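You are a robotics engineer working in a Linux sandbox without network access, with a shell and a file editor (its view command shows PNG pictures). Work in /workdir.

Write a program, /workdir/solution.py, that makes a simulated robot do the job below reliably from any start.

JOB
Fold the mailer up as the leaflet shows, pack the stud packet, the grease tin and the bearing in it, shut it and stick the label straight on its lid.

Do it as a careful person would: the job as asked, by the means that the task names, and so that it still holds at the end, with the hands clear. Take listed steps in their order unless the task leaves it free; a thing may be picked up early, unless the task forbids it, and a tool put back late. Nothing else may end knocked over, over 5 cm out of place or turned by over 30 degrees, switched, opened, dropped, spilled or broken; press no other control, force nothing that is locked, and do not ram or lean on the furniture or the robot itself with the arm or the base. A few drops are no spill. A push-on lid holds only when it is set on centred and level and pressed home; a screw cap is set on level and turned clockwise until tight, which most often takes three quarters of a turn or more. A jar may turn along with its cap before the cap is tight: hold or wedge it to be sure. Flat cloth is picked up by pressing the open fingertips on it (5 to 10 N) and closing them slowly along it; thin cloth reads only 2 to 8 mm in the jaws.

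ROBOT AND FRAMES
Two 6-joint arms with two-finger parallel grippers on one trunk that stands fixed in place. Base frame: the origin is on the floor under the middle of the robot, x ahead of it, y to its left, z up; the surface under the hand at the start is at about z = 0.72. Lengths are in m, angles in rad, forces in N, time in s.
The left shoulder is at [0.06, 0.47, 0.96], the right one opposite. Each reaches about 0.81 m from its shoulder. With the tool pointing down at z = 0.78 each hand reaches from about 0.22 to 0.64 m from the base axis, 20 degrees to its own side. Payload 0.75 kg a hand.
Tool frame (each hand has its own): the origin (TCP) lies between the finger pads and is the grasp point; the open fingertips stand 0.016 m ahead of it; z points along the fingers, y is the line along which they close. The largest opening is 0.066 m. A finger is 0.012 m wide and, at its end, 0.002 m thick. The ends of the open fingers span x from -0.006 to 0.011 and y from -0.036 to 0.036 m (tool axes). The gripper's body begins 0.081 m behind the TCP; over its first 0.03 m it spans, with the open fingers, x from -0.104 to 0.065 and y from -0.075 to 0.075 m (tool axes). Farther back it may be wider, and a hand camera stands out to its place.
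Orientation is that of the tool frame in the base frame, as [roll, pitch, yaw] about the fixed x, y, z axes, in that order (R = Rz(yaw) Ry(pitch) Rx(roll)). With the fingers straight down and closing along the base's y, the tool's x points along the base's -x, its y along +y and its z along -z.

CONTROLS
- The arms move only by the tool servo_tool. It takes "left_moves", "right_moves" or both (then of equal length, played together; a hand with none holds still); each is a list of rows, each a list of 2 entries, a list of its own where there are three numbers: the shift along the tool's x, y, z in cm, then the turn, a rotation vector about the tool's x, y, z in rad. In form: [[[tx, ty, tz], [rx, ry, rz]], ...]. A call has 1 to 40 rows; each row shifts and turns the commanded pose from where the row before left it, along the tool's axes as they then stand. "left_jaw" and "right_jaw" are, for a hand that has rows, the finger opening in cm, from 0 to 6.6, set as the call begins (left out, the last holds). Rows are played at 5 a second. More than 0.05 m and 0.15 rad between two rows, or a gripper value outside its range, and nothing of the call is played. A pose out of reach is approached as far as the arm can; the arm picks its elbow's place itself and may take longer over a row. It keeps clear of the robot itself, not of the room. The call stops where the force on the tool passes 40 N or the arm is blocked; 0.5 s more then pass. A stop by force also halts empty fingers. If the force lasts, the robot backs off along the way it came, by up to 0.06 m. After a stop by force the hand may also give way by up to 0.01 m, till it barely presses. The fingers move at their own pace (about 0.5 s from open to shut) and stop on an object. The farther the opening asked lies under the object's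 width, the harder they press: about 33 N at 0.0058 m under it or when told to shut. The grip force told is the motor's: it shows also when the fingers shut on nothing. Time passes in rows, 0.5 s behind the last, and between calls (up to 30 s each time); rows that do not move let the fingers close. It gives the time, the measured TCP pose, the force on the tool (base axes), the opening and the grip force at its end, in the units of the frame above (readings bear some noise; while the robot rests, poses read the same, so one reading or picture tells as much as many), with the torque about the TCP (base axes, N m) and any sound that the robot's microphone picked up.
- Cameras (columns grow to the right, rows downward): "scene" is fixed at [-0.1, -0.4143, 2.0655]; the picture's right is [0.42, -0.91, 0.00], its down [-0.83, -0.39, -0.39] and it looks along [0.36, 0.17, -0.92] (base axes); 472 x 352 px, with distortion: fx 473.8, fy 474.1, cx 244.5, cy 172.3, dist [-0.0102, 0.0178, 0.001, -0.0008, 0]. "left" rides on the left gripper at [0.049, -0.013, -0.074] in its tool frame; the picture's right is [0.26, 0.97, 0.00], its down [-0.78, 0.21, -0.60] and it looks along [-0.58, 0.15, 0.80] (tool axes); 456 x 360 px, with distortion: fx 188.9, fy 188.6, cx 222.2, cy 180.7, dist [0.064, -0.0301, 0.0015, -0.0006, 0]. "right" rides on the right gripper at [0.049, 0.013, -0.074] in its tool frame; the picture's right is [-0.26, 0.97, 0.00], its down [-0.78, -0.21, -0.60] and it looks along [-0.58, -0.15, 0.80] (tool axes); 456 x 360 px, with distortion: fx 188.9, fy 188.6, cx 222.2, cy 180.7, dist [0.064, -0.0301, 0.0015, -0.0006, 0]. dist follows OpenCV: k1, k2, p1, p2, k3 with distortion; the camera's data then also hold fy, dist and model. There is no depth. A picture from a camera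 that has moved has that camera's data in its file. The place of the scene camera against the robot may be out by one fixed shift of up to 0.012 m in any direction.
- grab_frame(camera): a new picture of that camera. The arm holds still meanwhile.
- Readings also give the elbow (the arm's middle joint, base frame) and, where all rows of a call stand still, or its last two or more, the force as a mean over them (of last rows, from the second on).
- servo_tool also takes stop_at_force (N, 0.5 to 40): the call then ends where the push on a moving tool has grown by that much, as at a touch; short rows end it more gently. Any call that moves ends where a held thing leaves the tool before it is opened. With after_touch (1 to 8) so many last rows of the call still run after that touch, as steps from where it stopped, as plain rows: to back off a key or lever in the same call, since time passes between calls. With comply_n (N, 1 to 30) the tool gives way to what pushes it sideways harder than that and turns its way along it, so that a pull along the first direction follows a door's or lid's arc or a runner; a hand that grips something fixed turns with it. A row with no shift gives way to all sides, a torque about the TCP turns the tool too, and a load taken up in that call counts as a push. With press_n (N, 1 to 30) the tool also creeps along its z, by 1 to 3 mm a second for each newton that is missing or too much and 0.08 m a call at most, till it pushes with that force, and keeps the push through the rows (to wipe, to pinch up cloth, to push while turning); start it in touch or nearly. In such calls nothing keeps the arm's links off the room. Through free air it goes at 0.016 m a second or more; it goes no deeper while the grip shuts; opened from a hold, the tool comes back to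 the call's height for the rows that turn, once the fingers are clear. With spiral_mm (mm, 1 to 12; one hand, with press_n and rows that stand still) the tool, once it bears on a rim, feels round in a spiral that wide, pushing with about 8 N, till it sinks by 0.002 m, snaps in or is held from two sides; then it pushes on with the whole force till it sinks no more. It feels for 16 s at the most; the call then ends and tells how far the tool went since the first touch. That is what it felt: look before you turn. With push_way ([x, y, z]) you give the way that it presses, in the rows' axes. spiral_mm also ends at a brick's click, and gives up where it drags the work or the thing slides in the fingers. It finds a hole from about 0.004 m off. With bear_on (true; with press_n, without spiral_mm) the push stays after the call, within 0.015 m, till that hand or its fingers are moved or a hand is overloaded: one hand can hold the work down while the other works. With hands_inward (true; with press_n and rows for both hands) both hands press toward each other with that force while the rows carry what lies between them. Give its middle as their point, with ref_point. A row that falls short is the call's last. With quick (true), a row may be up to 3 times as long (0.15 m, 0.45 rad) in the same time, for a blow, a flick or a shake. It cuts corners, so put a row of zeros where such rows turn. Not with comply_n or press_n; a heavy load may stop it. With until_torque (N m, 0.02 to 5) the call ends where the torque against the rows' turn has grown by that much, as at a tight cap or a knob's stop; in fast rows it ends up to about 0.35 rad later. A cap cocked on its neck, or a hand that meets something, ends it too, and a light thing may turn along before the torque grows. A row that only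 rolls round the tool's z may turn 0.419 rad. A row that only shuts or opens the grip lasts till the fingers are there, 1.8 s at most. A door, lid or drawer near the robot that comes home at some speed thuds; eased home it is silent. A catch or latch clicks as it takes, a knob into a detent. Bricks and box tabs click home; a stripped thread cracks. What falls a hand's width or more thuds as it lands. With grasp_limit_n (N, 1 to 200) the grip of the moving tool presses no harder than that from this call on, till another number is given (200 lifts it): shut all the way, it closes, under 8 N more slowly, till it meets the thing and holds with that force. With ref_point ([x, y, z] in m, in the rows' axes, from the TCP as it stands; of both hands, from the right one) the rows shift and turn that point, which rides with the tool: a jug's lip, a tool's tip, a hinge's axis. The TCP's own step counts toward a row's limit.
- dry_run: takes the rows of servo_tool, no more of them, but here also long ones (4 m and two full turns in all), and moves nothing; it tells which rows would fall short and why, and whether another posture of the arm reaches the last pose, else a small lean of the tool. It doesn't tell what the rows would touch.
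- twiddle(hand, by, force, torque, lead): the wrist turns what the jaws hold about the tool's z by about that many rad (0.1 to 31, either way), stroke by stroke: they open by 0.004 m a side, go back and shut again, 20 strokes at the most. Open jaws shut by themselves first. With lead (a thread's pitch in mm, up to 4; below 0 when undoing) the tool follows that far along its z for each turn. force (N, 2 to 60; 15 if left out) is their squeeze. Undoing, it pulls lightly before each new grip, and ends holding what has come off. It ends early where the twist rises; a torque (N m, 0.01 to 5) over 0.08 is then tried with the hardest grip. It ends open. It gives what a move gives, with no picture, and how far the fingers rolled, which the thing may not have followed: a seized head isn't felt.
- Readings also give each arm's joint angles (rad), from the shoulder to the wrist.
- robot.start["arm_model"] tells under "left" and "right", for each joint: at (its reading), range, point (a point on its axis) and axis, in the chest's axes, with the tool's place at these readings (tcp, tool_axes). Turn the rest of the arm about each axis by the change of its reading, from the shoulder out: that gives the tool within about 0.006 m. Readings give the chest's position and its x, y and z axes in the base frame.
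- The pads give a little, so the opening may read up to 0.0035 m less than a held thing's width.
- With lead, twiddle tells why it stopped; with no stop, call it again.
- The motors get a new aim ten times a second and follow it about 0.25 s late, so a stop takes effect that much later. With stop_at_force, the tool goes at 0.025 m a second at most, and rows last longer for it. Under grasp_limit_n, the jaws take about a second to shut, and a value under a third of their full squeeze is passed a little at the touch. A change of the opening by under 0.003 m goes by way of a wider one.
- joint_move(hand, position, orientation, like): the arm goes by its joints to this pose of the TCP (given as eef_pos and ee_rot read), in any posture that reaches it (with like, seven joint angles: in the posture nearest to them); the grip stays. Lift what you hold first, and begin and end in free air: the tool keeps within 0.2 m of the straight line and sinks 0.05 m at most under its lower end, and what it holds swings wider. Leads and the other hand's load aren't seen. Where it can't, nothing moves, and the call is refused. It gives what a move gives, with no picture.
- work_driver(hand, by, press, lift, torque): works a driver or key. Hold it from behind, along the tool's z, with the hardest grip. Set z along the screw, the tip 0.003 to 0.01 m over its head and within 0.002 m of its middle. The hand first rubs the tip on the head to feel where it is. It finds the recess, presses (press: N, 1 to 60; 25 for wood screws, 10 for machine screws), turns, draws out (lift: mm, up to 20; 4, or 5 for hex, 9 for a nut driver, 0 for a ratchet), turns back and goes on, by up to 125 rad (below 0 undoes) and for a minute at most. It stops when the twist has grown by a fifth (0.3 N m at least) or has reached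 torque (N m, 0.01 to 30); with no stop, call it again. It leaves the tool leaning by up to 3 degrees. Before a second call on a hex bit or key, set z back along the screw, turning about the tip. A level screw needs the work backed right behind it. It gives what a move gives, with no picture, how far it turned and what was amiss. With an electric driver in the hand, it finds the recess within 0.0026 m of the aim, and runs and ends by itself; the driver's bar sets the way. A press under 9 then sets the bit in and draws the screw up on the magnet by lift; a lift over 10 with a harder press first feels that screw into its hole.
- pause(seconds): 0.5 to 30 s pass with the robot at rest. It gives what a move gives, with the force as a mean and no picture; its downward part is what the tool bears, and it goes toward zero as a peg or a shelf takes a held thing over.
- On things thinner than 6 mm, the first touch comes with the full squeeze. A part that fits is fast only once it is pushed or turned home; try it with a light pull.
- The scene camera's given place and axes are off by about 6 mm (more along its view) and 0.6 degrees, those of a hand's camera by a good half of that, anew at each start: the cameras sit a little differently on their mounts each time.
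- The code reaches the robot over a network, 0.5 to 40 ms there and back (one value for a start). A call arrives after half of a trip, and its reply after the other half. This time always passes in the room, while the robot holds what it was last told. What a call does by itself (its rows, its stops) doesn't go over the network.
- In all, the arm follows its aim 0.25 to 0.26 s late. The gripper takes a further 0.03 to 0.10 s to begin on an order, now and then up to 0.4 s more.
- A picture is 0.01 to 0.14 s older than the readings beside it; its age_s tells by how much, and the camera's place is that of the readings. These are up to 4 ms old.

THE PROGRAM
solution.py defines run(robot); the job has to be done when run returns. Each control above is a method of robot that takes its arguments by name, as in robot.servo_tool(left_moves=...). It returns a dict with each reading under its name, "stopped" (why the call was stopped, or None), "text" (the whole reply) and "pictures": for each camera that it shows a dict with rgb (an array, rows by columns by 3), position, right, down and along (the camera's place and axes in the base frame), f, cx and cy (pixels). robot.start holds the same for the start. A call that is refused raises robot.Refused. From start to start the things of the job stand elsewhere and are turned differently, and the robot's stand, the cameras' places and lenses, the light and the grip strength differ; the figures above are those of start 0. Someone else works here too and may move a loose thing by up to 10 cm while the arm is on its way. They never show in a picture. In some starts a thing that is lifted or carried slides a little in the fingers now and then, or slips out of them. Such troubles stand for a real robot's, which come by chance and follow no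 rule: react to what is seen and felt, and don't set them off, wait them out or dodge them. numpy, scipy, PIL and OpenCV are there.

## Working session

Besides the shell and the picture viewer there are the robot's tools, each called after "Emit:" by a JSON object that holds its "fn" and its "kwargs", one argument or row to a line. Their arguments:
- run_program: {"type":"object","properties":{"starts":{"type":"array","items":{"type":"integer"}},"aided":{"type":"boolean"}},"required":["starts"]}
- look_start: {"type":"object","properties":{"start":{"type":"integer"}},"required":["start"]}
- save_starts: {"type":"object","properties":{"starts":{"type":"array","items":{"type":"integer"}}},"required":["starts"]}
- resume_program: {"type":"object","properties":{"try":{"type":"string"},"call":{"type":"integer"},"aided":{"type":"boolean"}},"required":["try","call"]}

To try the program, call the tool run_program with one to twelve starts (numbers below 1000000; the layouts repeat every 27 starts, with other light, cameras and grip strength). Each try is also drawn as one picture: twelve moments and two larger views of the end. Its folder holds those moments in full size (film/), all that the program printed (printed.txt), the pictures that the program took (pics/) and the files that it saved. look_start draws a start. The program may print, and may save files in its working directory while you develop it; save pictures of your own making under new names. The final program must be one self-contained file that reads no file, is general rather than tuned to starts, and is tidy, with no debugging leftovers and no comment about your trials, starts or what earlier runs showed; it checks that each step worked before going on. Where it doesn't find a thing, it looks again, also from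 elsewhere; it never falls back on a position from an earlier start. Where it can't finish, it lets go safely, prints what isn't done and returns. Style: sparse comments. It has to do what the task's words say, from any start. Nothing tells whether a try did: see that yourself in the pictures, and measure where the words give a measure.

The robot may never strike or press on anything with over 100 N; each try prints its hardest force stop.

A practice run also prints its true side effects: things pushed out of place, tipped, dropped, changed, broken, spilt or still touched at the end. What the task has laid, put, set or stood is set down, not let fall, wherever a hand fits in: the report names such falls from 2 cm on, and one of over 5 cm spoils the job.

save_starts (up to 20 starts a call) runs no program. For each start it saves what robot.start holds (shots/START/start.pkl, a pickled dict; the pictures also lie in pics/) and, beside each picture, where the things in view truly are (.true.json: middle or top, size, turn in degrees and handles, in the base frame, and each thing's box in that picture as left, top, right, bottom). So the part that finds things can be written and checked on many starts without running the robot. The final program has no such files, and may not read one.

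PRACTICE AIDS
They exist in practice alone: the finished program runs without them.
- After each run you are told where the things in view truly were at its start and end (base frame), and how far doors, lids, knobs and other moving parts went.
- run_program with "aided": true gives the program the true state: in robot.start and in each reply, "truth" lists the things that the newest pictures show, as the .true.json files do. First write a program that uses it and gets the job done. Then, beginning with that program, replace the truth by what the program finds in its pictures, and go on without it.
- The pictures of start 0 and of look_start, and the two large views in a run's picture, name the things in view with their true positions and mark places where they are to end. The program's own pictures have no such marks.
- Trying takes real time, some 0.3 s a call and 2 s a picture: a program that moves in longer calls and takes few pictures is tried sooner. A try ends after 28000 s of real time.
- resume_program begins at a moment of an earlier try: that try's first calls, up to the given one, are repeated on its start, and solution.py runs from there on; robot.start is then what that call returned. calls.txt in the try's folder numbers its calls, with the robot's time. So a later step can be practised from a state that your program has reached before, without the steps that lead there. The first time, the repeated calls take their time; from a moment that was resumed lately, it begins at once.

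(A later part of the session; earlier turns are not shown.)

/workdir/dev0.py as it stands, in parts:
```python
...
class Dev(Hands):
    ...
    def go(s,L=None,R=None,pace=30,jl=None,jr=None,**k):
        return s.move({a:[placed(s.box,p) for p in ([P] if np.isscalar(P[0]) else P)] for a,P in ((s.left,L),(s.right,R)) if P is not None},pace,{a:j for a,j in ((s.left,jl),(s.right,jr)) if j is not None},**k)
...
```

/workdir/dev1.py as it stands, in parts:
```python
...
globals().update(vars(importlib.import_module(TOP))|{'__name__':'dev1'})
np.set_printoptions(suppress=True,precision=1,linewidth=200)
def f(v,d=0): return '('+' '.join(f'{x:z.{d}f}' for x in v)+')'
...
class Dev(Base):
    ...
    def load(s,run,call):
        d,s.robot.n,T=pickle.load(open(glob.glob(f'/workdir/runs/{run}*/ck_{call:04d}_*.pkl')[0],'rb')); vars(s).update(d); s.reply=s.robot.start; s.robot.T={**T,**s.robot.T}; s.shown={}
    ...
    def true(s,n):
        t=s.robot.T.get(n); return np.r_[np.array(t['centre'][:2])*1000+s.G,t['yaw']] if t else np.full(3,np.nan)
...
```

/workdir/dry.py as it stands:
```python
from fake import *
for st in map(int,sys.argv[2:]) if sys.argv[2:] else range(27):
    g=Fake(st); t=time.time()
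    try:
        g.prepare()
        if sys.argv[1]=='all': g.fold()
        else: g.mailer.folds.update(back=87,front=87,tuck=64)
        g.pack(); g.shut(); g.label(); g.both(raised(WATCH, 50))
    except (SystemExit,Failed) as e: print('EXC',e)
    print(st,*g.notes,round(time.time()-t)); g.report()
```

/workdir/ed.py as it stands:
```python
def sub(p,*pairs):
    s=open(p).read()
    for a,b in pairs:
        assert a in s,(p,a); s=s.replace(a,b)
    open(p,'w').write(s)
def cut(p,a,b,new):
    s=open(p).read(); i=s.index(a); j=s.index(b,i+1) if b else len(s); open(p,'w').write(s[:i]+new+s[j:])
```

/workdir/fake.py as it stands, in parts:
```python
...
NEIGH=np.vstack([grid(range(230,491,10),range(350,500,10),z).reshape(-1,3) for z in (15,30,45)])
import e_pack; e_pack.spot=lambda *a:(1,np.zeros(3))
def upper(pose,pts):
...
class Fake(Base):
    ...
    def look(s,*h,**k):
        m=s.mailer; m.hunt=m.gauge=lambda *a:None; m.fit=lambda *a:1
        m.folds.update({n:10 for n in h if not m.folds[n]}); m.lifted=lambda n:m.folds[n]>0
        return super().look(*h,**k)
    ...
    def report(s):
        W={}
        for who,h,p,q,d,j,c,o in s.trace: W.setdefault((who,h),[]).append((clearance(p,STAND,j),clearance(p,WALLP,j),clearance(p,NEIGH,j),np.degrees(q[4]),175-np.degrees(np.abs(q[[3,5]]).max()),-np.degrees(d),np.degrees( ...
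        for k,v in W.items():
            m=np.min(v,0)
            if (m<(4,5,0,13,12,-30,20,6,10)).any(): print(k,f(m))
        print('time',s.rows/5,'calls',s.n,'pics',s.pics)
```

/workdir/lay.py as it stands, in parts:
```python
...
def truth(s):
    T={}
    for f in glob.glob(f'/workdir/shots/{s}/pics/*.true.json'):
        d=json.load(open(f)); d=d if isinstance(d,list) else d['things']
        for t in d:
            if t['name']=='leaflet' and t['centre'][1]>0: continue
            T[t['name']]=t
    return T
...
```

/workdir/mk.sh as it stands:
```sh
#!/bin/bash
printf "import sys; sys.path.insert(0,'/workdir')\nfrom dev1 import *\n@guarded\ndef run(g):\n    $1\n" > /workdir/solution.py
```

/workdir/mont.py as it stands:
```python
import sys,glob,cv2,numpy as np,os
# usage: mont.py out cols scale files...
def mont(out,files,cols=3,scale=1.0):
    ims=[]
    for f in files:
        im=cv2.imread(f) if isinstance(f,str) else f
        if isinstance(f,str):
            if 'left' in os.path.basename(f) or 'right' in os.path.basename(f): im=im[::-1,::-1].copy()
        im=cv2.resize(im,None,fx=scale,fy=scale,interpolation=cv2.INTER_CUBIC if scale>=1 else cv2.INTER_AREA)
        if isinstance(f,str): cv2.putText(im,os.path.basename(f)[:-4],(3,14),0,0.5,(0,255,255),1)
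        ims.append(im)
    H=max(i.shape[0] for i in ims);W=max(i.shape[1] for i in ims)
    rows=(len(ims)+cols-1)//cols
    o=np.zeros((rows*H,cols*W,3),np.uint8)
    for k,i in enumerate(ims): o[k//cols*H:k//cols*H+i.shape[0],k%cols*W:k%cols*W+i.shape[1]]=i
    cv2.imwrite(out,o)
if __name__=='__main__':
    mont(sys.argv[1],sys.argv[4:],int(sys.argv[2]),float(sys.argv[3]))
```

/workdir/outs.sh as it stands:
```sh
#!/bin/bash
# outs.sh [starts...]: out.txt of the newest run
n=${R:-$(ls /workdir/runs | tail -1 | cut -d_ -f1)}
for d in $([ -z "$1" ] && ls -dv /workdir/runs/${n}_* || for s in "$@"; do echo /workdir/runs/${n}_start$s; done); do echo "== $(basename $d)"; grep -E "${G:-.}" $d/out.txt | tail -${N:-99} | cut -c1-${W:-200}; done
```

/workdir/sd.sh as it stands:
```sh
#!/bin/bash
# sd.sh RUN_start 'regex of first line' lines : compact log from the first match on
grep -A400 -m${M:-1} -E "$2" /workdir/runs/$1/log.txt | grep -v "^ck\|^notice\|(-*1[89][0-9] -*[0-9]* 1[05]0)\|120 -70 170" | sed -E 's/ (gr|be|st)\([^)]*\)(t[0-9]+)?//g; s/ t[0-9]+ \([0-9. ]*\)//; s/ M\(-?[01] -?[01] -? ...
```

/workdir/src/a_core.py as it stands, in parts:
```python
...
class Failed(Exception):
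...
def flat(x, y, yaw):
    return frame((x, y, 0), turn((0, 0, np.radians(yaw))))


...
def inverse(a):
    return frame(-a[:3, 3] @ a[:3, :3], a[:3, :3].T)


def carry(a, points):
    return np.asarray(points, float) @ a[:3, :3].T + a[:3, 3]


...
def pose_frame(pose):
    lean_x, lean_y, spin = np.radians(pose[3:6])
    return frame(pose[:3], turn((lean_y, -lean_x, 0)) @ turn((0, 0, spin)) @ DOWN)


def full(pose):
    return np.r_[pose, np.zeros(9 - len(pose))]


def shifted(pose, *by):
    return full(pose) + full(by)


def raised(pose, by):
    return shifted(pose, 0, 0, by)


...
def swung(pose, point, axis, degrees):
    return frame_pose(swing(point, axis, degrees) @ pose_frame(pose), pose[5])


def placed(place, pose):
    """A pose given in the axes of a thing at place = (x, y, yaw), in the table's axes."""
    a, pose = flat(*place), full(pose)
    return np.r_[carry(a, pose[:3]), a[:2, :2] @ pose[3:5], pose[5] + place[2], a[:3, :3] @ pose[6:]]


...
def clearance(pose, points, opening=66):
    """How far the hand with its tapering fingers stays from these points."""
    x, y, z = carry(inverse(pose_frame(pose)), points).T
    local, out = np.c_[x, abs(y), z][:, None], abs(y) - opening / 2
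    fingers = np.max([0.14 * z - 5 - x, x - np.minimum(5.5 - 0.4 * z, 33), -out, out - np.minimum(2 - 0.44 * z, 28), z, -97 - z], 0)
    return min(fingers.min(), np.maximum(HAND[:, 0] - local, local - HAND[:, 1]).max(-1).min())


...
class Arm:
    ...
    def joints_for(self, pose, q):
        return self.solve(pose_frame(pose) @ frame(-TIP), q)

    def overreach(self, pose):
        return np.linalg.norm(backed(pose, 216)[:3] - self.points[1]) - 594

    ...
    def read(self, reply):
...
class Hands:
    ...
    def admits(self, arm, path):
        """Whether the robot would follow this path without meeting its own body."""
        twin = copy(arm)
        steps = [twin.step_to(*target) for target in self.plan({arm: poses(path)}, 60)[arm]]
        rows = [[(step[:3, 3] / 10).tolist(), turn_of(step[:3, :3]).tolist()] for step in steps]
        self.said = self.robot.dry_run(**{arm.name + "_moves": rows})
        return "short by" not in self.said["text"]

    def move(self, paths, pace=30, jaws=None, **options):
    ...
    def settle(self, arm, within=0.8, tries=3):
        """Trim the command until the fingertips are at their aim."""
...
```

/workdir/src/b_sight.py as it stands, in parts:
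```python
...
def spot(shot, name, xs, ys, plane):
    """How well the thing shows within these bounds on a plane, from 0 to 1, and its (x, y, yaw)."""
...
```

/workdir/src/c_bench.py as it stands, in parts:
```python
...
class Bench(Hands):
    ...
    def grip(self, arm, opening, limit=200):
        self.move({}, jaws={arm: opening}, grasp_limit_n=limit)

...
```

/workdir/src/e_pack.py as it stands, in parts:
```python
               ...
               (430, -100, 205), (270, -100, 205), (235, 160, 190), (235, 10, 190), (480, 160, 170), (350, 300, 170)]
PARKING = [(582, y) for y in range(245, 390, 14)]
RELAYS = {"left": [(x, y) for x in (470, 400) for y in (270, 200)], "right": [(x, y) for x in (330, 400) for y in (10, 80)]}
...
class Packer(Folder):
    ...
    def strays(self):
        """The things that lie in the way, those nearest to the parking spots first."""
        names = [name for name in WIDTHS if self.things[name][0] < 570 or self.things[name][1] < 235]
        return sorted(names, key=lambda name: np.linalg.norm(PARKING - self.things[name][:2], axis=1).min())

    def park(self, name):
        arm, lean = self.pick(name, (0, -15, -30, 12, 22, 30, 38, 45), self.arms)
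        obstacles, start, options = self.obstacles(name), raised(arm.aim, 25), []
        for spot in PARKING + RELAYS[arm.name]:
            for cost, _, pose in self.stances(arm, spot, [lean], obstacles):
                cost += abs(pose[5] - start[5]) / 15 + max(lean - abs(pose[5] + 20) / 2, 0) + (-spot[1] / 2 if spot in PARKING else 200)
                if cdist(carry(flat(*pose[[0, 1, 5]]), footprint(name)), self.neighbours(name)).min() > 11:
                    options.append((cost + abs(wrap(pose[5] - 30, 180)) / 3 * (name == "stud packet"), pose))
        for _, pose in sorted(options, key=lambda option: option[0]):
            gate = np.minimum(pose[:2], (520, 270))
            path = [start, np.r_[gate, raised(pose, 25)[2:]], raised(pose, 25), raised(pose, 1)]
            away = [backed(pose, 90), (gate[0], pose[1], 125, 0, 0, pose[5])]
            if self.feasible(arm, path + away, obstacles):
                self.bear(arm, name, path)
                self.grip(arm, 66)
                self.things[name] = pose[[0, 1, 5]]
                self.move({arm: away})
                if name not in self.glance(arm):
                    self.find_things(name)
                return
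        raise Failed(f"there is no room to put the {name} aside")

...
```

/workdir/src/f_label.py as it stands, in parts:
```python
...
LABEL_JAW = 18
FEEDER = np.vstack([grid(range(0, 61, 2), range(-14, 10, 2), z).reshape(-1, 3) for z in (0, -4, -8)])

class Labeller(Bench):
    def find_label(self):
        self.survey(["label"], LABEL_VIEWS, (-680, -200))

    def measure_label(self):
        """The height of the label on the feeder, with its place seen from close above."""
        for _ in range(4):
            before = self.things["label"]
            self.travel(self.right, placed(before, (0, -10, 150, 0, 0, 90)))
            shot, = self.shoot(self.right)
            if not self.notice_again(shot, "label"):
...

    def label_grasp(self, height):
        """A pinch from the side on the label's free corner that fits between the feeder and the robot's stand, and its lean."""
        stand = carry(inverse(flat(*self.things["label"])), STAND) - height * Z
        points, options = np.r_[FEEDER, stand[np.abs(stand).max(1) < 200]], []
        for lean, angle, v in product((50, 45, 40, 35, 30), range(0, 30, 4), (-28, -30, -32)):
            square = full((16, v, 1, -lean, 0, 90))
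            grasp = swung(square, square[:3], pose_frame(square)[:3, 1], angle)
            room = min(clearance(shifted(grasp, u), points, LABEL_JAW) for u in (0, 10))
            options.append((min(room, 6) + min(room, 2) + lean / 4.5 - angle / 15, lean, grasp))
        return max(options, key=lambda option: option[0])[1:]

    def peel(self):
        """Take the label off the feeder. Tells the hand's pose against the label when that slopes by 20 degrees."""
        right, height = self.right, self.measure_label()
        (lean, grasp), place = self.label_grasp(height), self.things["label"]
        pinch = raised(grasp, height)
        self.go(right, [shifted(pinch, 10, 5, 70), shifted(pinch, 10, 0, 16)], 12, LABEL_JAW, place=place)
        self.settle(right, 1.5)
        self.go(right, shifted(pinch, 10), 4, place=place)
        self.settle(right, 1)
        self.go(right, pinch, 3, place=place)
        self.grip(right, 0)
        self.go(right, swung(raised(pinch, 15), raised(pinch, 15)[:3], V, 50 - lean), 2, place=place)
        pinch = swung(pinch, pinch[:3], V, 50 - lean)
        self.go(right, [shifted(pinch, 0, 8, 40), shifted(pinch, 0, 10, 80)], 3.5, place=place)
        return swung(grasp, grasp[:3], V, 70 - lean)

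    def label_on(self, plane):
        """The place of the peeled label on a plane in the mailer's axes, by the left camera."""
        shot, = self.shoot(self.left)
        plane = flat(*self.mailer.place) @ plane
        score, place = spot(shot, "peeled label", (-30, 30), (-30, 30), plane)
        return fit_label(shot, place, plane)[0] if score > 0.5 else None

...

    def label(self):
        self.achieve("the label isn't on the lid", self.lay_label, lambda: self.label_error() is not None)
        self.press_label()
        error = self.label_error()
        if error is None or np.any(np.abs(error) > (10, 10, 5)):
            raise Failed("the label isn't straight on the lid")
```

```bash
cd /workdir && python3 - <<'E'
from ed import *
sub('src/a_core.py',("""        self.said = self.robot.dry_run(**{arm.name + "_moves": rows})
        return "short by" not in self.said["text"]
""","""        return "short" not in self.robot.dry_run(**{arm.name + "_moves": rows})["text"]
"""))
s=open('src/f_label.py').read()
a=s.index('    def label_grasp'); b=s.index('    def label_on')
s=s[:a]+'''    def label_grasp(self, height):
        """The figures of a pinch that fits between the feeder and the robot's stand."""
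        place, options = self.things["label"], []
        stand = carry(inverse(flat(*place)), STAND) - height * Z
        points = np.r_[FEEDER, stand[np.abs(stand).max(1) < 200]]
        for lean, tilt, yaw in product(range(30, 51, 5), range(0, 30, 5), range(0, 40, 5)):
            room, v = max((min(6, *(clearance(shifted(label_pinch(v, lean, tilt, yaw), u), points, LABEL_JAW) for u in (0, 10))), v) for v in (-28, -30, -32))
            if room > 0 and tilt + yaw < 50:
                options.append((room + min(room, 2) + lean / 4.5 - tilt / 15 - yaw / 12, v, lean, tilt, yaw))
        for _, *figures in sorted(options, reverse=True):
            if self.admits(self.right, [placed(place, shifted(label_pinch(*figures), 10, 0, height + z)) for z in range(46, -5, -5)]):
                return figures
        raise Failed("the label can't be reached")

    def peel(self):
        """Take the label off the feeder. Tells the hand's pose against the label when that slopes by 20 degrees."""
        right, height = self.right, self.measure_label()
        (v, lean, tilt, yaw), place = self.label_grasp(height), self.things["label"]
        pinch = raised(label_pinch(v, lean, tilt, yaw), height)
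        self.go(right, [shifted(pinch, 10, 5, 70), shifted(pinch, 10, 0, 16)], 12, LABEL_JAW, place=place)
        self.settle(right, 1.5)
        self.go(right, shifted(pinch, 10), 4, place=place)
        self.settle(right, 1)
        self.go(right, pinch, 3, place=place)
        self.grip(right, 0)
        self.go(right, raised(pinch, 15), 2, place=place)
        self.go(right, [shifted(pinch, 0, 8, 40), shifted(label_pinch(v, 50, tilt, yaw), 0, 10, height + 80)], 3.5, place=place)
        return label_pinch(v, 70, tilt + yaw, 0)

'''+s[b:]
s=s.replace('''

class Labeller''','''

def label_pinch(v, lean, tilt, yaw):
    """A pinch from the side on the label's free corner, with the hand tilted and turned toward the feeder."""
    square = full((16, v, 1, -lean, 0, 90))
    return swung(swung(square, square[:3], pose_frame(square)[:3, 1], tilt), square[:3], Z, yaw)


class Labeller''')
open('src/f_label.py','w').write(s)
s=open('fake.py').read()
a=s.index('    def label_grasp'); b=s.index('    def label_on')
s=s[:a]+'''    def admits(s,a,p): return True
    def label_grasp(s,h):
        r=super().label_grasp(h); s.notes.append('L'+f(r)); return r
'''+s[b:]
open('fake.py','w').write(s)
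E
python3 dry.py no 1 3 14 18 24 26 | sed 's/grl.*L(/L(/' | grep -v "put_in\|_lid"; ./mk.sh "g.load('076_start1',655); g.label(); g.look(); g.say('DONE')"
```

```text
1 L(-32 30 0 35) 12
('label/lay_label/peel', 'right') (3 227 556 44 112 -12 148 245 424)
('label/lay_label', 'right') (40 92 264 74 98 -5 72 2 30)
time 424.7 calls 174 pics 50
3 L(-32 30 20 0) 10
time 389.4 calls 159 pics 44
14 L(-32 30 20 0) 11
time 391.6 calls 159 pics 44
18 L(-30 30 20 0) 12
time 389.5 calls 160 pics 44
24 bel(22 2) >(371 59) L(-32 30 20 5) 11
time 393.6 calls 159 pics 44
EXC there is no room to fold the mailer
26 stl(12 -91) >(371 59) bel(0 64) >(287 -139) grl(0 -144) >(200 -143) grl(0 -143) >(200 -143) grl(0 -143) >(200 -143) grl(0 -143) >(200 -143) grl(0 -143) >(200 -143) grl(0 -143) >(200 -143) grl(0 -143) >(200 -143) grl(0 -143) >(200 -143) grl(0 -143) >(200 -143) grl(0 -143) >(200 -143) 21
time 162.9 calls 109 pics 50
```

```bash
cd /workdir && python3 - <<'E'
from ed import *
sub('src/e_pack.py',("range(245, 390, 14)","range(240, 401, 8)"),(".min() > 11:",".min() > 9:"),("self.things[name][1] < 235","self.things[name][1] < 230"),("(-spot[1] / 2 if spot in PARKING else 200)","-spot[1] * (spot in PARKING)"),("0) + -spot","0) - spot"))
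E
(python3 dry.py no $(seq 0 13) > /tmp/a.txt & python3 dry.py no $(seq 14 26) > /tmp/b.txt; wait); cat /tmp/a.txt /tmp/b.txt | grep -v "^time\|_lid" | grep -v "put_in.*(2[0-9] 1*[0-9] [0-9][0-9] " | sed -E 's/(gr|be|st)[lr]\([^)]*\) (gr|be|st)[lr]\([^)]*\) (gr|be|st)[lr]\([^)]*\) L/L/; s/(gr|be|st)[lr]\([^)]*\) >/\1/g'
```

```text
0 gr(368 69) be(312 -137) st(248 -143) L(-30 50 0 0) 13
1 gr(400 -148) be(344 -134) st(280 -150) L(-32 30 0 35) 14
('label/lay_label/peel', 'right') (3 227 556 44 112 -12 148 245 424)
('label/lay_label', 'right') (40 92 264 74 98 -5 72 2 30)
2 gr(400 -148) be(336 -144) st(272 -141) L(-30 50 0 0) 14
3 gr(376 60) be(320 -146) st(248 57) L(-32 30 20 0) 13
4 st(400 -148) gr(320 -146) be(264 -142) L(-30 50 0 0) 12
5 gr(400 -148) be(336 -144) st(272 39) L(-30 50 0 0) 13
6 gr(400 -148) st(336 -144) be(256 -142) L(-30 50 0 0) 13
7 be(376 -60) st(312 -147) gr(240 -154) L(-30 50 0 0) 13
8 gr(400 -148) st(336 -144) be(272 -61) L(-30 50 0 0) 13
9 be(376 -60) gr(320 -146) st(256 -142) L(-30 50 0 0) 14
10 st(400 -148) be(320 -146) gr(264 -142) L(-30 50 0 0) 13
11 be(400 -148) st(336 -144) gr(272 -61) L(-32 45 5 0) 13
12 st(400 -148) be(320 -146) gr(264 -142) L(-30 50 0 0) 13
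13 be(400 -148) gr(336 -144) st(272 -141) L(-30 50 0 0) 13
14 gr(400 -148) be(336 -144) st(272 -141) L(-32 30 20 0) 14
15 gr(400 -148) be(336 -144) st(272 -141) L(-30 50 0 0) 14
16 gr(400 -148) st(336 -144) be(272 59) L(-30 50 0 0) 13
17 be(400 -148) st(336 -144) gr(272 -61) L(-30 50 0 0) 14
18 gr(400 -148) st(336 -144) be(272 -61) L(-30 30 20 0) 13
19 gr(400 -148) be(336 -144) st(272 -141) L(-30 50 0 0) 13
20 st(400 -148) be(320 -146) gr(264 48) L(-30 50 0 0) 13
21 gr(400 -148) be(336 -144) st(272 -141) L(-30 50 0 0) 13
22 gr(392 42) st(320 -146) be(240 -154) L(-30 50 0 0) 12
23 gr(400 -148) be(336 -144) st(272 -141) L(-30 50 0 0) 12
24 be(376 60) gr(320 -146) st(248 57) L(-32 30 20 5) 12
25 be(400 -148) gr(344 56) st(280 -150) L(-30 50 0 0) 11
26 st(376 60) be(304 -138) gr(248 -143) L(-32 45 5 0) 12
```

```bash
cd /workdir && python3 - <<'E'
import json,glob,numpy as np,collections
S=collections.defaultdict(set)
for s in range(27):
    for f in glob.glob(f'/workdir/shots/{s}/pics/*.true.json'):
        d=json.load(open(f)); d=d if isinstance(d,list) else d['things']
        for t in d:
            c=t.get('centre') or t.get('top')
            if c[0]>.42 and c[1]>.36 and t['name'] not in ('bearing','grease tin','stud packet'): S[t['name'],tuple(np.round(t['size'],2).tolist())].add((round(c[1]*1000),round(c[0]*1000),t['yaw'],s))
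for k,v in S.items(): print(k,sorted(v)[:4])
E
```

```text
(no output)
```

Emit:
{"fn": "resume_program", "kwargs": {
  "try": "076_start1",
  "call": 655,
  "aided": true
}}

```text
start 1: the program ran to its end; ended at 1216 s after 25 calls; force stops 0; side effects: kit label is still touched; picture: runs/079_start1/film.png
truly, at the start (base frame, m): mailer middle [0.423, -0.119, 0.721], turned 144.0 degrees; stud packet middle [0.329, 0.122, 0.728], turned 27.0 degrees; mailer inside top [0.421, -0.122, 0.723], turned 144.0 degrees; grease tin middle [0.534, 0.143, 0.728], turned 141.0 degrees; bearing middle [0.527, 0.051, 0.728], turned 105.0 degrees; label middle [0.251, -0.434, 0.795], turned -124.0 degrees; mailer left back ear middle [0.463, -0.247, 0.721], turned to 0.0 degrees (shut 90.0, open 0.0); mailer left lid wing middle [0.409, -0.309, 0.721], turned to 0.0 degrees (shut 90.0, open 0.0); mailer left wall top middle [0.547, -0.208, 0.721], turned to -0.0 degrees (shut 90.0, open 0.0); mailer left outer wall middle [0.52, -0.188, 0.721], turned to -0.0 degrees (shut 90.0, open 0.0); mailer left inner wall middle [0.574, -0.227, 0.721], turned to -0.0 degrees (shut 90.0, open 0.0); mailer back wall middle [0.375, -0.185, 0.721], turned to -0.0 degrees (shut 90.0, open 0.0); mailer lid middle [0.328, -0.251, 0.721], turned to -0.0 degrees (shut 90.0, open 0.0); leaflet middle [0.553, -0.529, 0.863], turned -87.0 degrees; mailer tuck flap middle [0.284, -0.313, 0.721], turned to -0.0 degrees (shut 90.0, open 0.0); mailer left front ear middle [0.558, -0.116, 0.721], turned to -0.0 degrees (shut 90.0, open 0.0)
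truly, at the end (base frame, m): mailer middle [0.393, 0.06, 0.721], turned -91.0 degrees; label middle [0.404, -0.179, 0.908], turned 54.0 degrees; mailer lid middle [0.393, 0.06, 0.78], turned to 91.4 degrees (shut 90.0, open 0.0); mailer left wall top middle [0.394, 0.145, 0.782], turned to 91.6 degrees (shut 90.0, open 0.0); mailer left lid wing middle [0.395, 0.135, 0.758], turned to 95.1 degrees (shut 90.0, open 0.0); mailer right wall top middle [0.392, -0.025, 0.782], turned to 91.2 degrees (shut 90.0, open 0.0); mailer back wall middle [0.444, 0.06, 0.752], turned to 91.3 degrees (shut 90.0, open 0.0); mailer tuck flap middle [0.344, 0.061, 0.751], turned to 88.1 degrees (shut 90.0, open 0.0); mailer front wall middle [0.34, 0.061, 0.752], turned to 87.0 degrees (shut 90.0, open 0.0); mailer left inner wall middle [0.394, 0.142, 0.753], turned to 87.7 degrees (shut 90.0, open 0.0); mailer right inner wall middle [0.392, -0.021, 0.753], turned to 88.1 degrees (shut 90.0, open 0.0); mailer right outer wall middle [0.392, -0.028, 0.752], turned to 89.5 degrees (shut 90.0, open 0.0); label feeder middle [0.289, -0.459, 0.757], turned -125.0 degrees; leaflet middle [0.56, -0.532, 0.863], turned -89.0 degrees
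truly, parts that move: mailer left back ear turns from 90 (shut) to 0 (open) degrees: 0 at the start, 0 to 0 on the way, 0 at the end; mailer left lid wing turns from 90 (shut) to 0 (open) degrees: 0 at the start, 0 to 95.1 on the way, 95.1 at the end; mailer left wall top turns from 90 (shut) to 0 (open) degrees: -0 at the start, -0 to 91.6 on the way, 91.6 at the end; mailer left outer wall turns from 90 (shut) to 0 (open) degrees: -0 at the start, -0 to 89.5 on the way, 89.5 at the end; mailer left inner wall turns from 90 (shut) to 0 (open) degrees: -0 at the start, -0 to 87.7 on the way, 87.7 at the end; mailer back wall turns from 90 (shut) to 0 (open) degrees: -0 at the start, -0 to 91.3 on the way, 91.3 at the end; mailer lid turns from 90 (shut) to 0 (open) degrees: -0 at the start, -0 to 91.4 on the way, 91.4 at the end; mailer tuck flap turns from 90 (shut) to 0 (open) degrees: -0 at the start, -0 to 88.1 on the way, 88.1 at the end
```

```bash
cd /workdir && ./outs.sh; ./sd.sh $(ls runs | tail -1) '^#657' 16
```

```text
== 079_start1
RECOVER#669 Failed("the right hand can't reach [355.  18.  86. -54.  54.  31.]") ['lay_label:73', 'plan:287']
EXC AttributeError("'function' object has no attribute 'copy'") [('run', 5), ('label', 101), ('achieve', 174), ('<lambda>', 101), ('label_error', 98), ('label_on', 93), ('dump', 56)]
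#657 R(488 -139 150) e(2 4 0) F(-1 3 0)  
#660 R(497 -176 92) e(3 2 -4) F(0 1 2) o18  
#661 R(497 -176 92) e(0 0 -3) F(1 3 -2) o18  
#662 R(497 -176 92) e(-1 0 0) F(2 3 -4) o18  
#663 R(497 -176 76) e(-1 -2 -1) F(1 1 2) o18  
#664 R(497 -176 76) e(-1 0 0) F(-1 0 -2) o18  
#665 R(488 -170 76) e(1 -2 -2) F(3 -5 2) o19  
#666 R(488 -170 76) e(-1 -3 -1) F(1 -5 4)  
#667 R(488 -170 91) e(0 0 -2) F(0 0 -3)  
#668 R(494 -162 156) e(1 2 -3) F(-2 -3 0)  
#669 R(205 -33 172) e(2 1 -5) F(2 -4 1)  
RECOVER#669 Failed("the right hand can't reach [355.  18.  86. -54.  54.  31.]") ['lay_label:73', 'plan:287']
#671 R(205 -33 172) e(2 1 -4) F(0 1 1) o14  
#672 L(-207 0 197) e(1 2 2) F(1 -1 -3)  
#673 L(-207 0 240) e(0 2 3) F(1 1 -4)  
#674  
```

```bash
cd /workdir && sed -i 's/^np.set_printoptions/import copy\nnp.set_printoptions/' dev1.py && cat > t_lab.py <<'E'
from fake import *
g=Fake(1); d=pickle.load(open('runs/076_start1/ck_0655_look.pkl','rb')); a=d[0]['right']; B=d[0]['mailer'].place
print([ (t['size'],t['centre'],t['tilt']) for n,t in d[2].items() if n=='leaflet'], f(a.errors[:13],2))
for sw in (30,35,40,45):
    p=shifted(label_pinch(-32,70,sw,0),19,-1,61); q=a.q
    for pp in np.linspace(a.aim,placed(B,raised(p,8)),12): q,m=a.joints_for(pp,q)
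    print(sw,f(np.degrees(q)),round(m,1),round(a.overreach(pp)))
for s in range(27): print(s,f(lay.xy(lay.truth(s)['leaflet'])) if 'leaflet' in lay.truth(s) else '',end=' ')
E
python3 t_lab.py; python3 mont.py /tmp/m.png 3 0.8 $(ls runs/079_start1/film/* | tail -6)
```

```text
[([0.42, 0.145, 0.287], [0.553, -0.529, 0.863], 0)] (-0.02 0.00 0.01 0.00 0.03 -0.03 -3.84 1.02 -1.31 0.00 0.00 -1.89 -1.82)
30 (39 61 72 82 71 -28) 0.0 -79
35 (38 64 64 78 76 -24) 0.0 -61
40 (38 69 56 76 82 -19) 0.0 -42
45 (38 70 46 74 88 -14) 33.7 -23
0  1 (553 -529 -87) 2  3 (575 -486 -101) 4  5  6  7  8  9 (569 -597 -88) 10  11 (564 -476 -80) 12 (613 -481 -86) 13  14 (535 -544 -89) 15 (566 -496 -92) 16  17  18  19  20  21  22  23  24 (520 -549 -88) 25  26 (573 -496 -102) 
```

View /tmp/m.png

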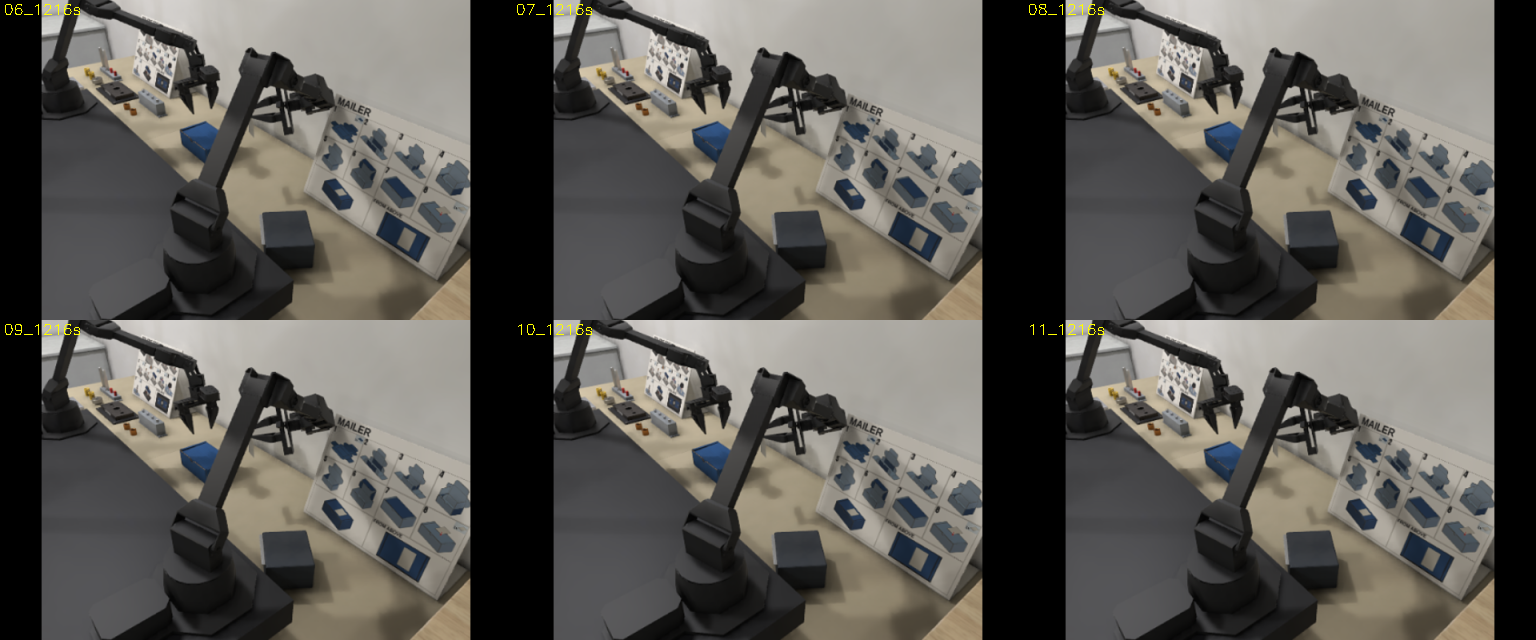

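```bash
cd /workdir && python3 - <<'E'
from ed import *
sub('src/f_label.py',("""    def label_on(self""",'''    def draw_near(self):
        """Draw the shut mailer toward the robot by its back, to where the label can be laid at any angle."""
        behind = full((0, 60, 45, 0, 0, 270))
        self.go(self.left, [shifted(behind, 60, 8, 50), shifted(behind, 0, 8, 30), shifted(behind, 0, 8)], jaw=66)
        self.mailer.place = np.r_[NEAR_STATION[0], self.mailer.place[1], NEAR_STATION[2]]
        self.go(self.left, behind, 8)
        self.go(self.left, [shifted(behind, 0, 8), shifted(behind, 0, 8, 60)])
        self.look()

    def label_on(self'''),("""    def label(self):
""","""    def label(self):
        self.draw_near()
"""))
sub('fake.py',("import e_pack;","LEAF=np.array([(545-72*(1-z/287),y,z) for y in range(-680,-260,15) for z in range(10,288,15)])\nimport e_pack;"),("np.degrees(q[2]),c,o))","np.degrees(q[2]),c,o,clearance(p,LEAF,j),70-np.degrees(q[1])))"),("20,6,10))","20,6,10,10,5))"))
E
python3 dry.py all 1 | sed 's/grl.*L(/L(/'
```

```text
1 L(-32 30 0 35) 21
('prepare/clear_table/park/park/pick/pick/close_in', 'left') (35 14 111 43 54 -2 36 54 258 240 1)
('prepare/clear_table/park/park/bear', 'left') (35 9 40 45 35 -7 36 64 269 240 2)
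('prepare/calibrate', 'right') (65 72 281 25 31 -18 61 48 47 -16 24)
('raise_walls/raise_wall/start_flap/pinch_up', 'left') (39 61 92 27 105 -9 48 29 20 176 4)
('fold_ears', 'right') (72 112 272 36 38 -8 76 21 116 7 22)
('fold_ears/sweep_back_ear', 'right') (61 85 298 35 42 -7 93 8 55 3 18)
('lock_side/click_side', 'left') (58 204 144 26 42 -8 87 21 -1 259 28)
('fold_flaps/crease_tuck', 'right') (116 83 319 45 47 -6 88 7 55 -9 19)
('fold_flaps/sweep_wing', 'left') (33 67 57 31 33 -6 90 -3 20 280 27)
('fold_flaps/sweep_wing', 'right') (33 67 245 40 39 -6 54 -1 20 -16 10)
('pack/put_in/bear', 'left') (28 10 43 26 40 -13 67 1 183 233 18)
('pack/put_in', 'left') (28 187 191 39 54 -9 71 2 183 233 20)
('shut/crease_lid', 'left') (104 22 81 51 81 -7 59 -7 83 230 13)
('shut/lower_lid', 'left') (100 49 75 29 15 -16 74 -11 56 230 22)
('label/lay_label/peel', 'right') (3 227 556 44 112 -12 148 284 445 120 70)
time 983.5 calls 408 pics 102
```

```bash
cd /workdir && python3 - <<'E'
from ed import *
sub('fake.py',("LEAF=np.array([(545-72*(1-z/287),y,z) for y in range(-680,-260,15) for z in range(10,288,15)])","LEAF=np.vstack([carry(flat(*p),[(u,-72*(1-z/287),z) for u in range(-210,211,15) for z in range(10,288,15)]) for p in ((564,-476,-80),(520,-549,-88))])"))
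E
python3 dry.py all 11 | sed 's/grl.*L(/L(/' | grep right; python3 - <<'E'
from fake import *
o={}
for d in sorted(glob.glob('runs/0[67]*')):
    c=sorted(glob.glob(d+'/ck_*'))
    for x in c[:1]+c[-1:]:
        try: T=pickle.load(open(x,'rb'))[2]
        except Exception as e: continue
        if 'leaflet' in T: o.setdefault(int(d.split('start')[1]),set()).add(f(lay.xy(T['leaflet']))+f(np.array(T['leaflet']['size'][:2])*1000)*(T['leaflet']['centre'][1]>0))
print(sorted(o.items()))
E
```

```text
('prepare/calibrate', 'right') (65 72 281 25 31 -18 61 48 47 -15 24)
('fold_ears', 'right') (72 112 272 36 38 -8 76 21 116 8 22)
('fold_ears/sweep_back_ear', 'right') (61 85 298 35 42 -7 93 8 55 -9 18)
('fold_flaps/crease_tuck', 'right') (116 83 319 45 47 -6 88 7 55 -10 19)
('fold_flaps/sweep_wing', 'right') (33 67 245 40 39 -6 54 -1 20 -17 10)
[(0, {'(583 -492 -88)', '(619 760 -90)(420 145)'}), (1, {'(553 -529 -87)'}), (3, {'(575 -486 -101)'}), (4, {'(589 -528 -96)'}), (5, {'(576 -519 -86)'}), (7, {'(560 -480 -90)'}), (8, {'(590 -489 -88)'}), (14, {'(535 -544 -89)'}), (18, {'(599 -511 -85)'}), (21, {'(548 -489 -87)', '(533 -475 -84)'}), (24, {'(520 -549 -88)'}), (25, {'(610 -509 -88)'}), (26, {'(573 -496 -102)'})]
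```

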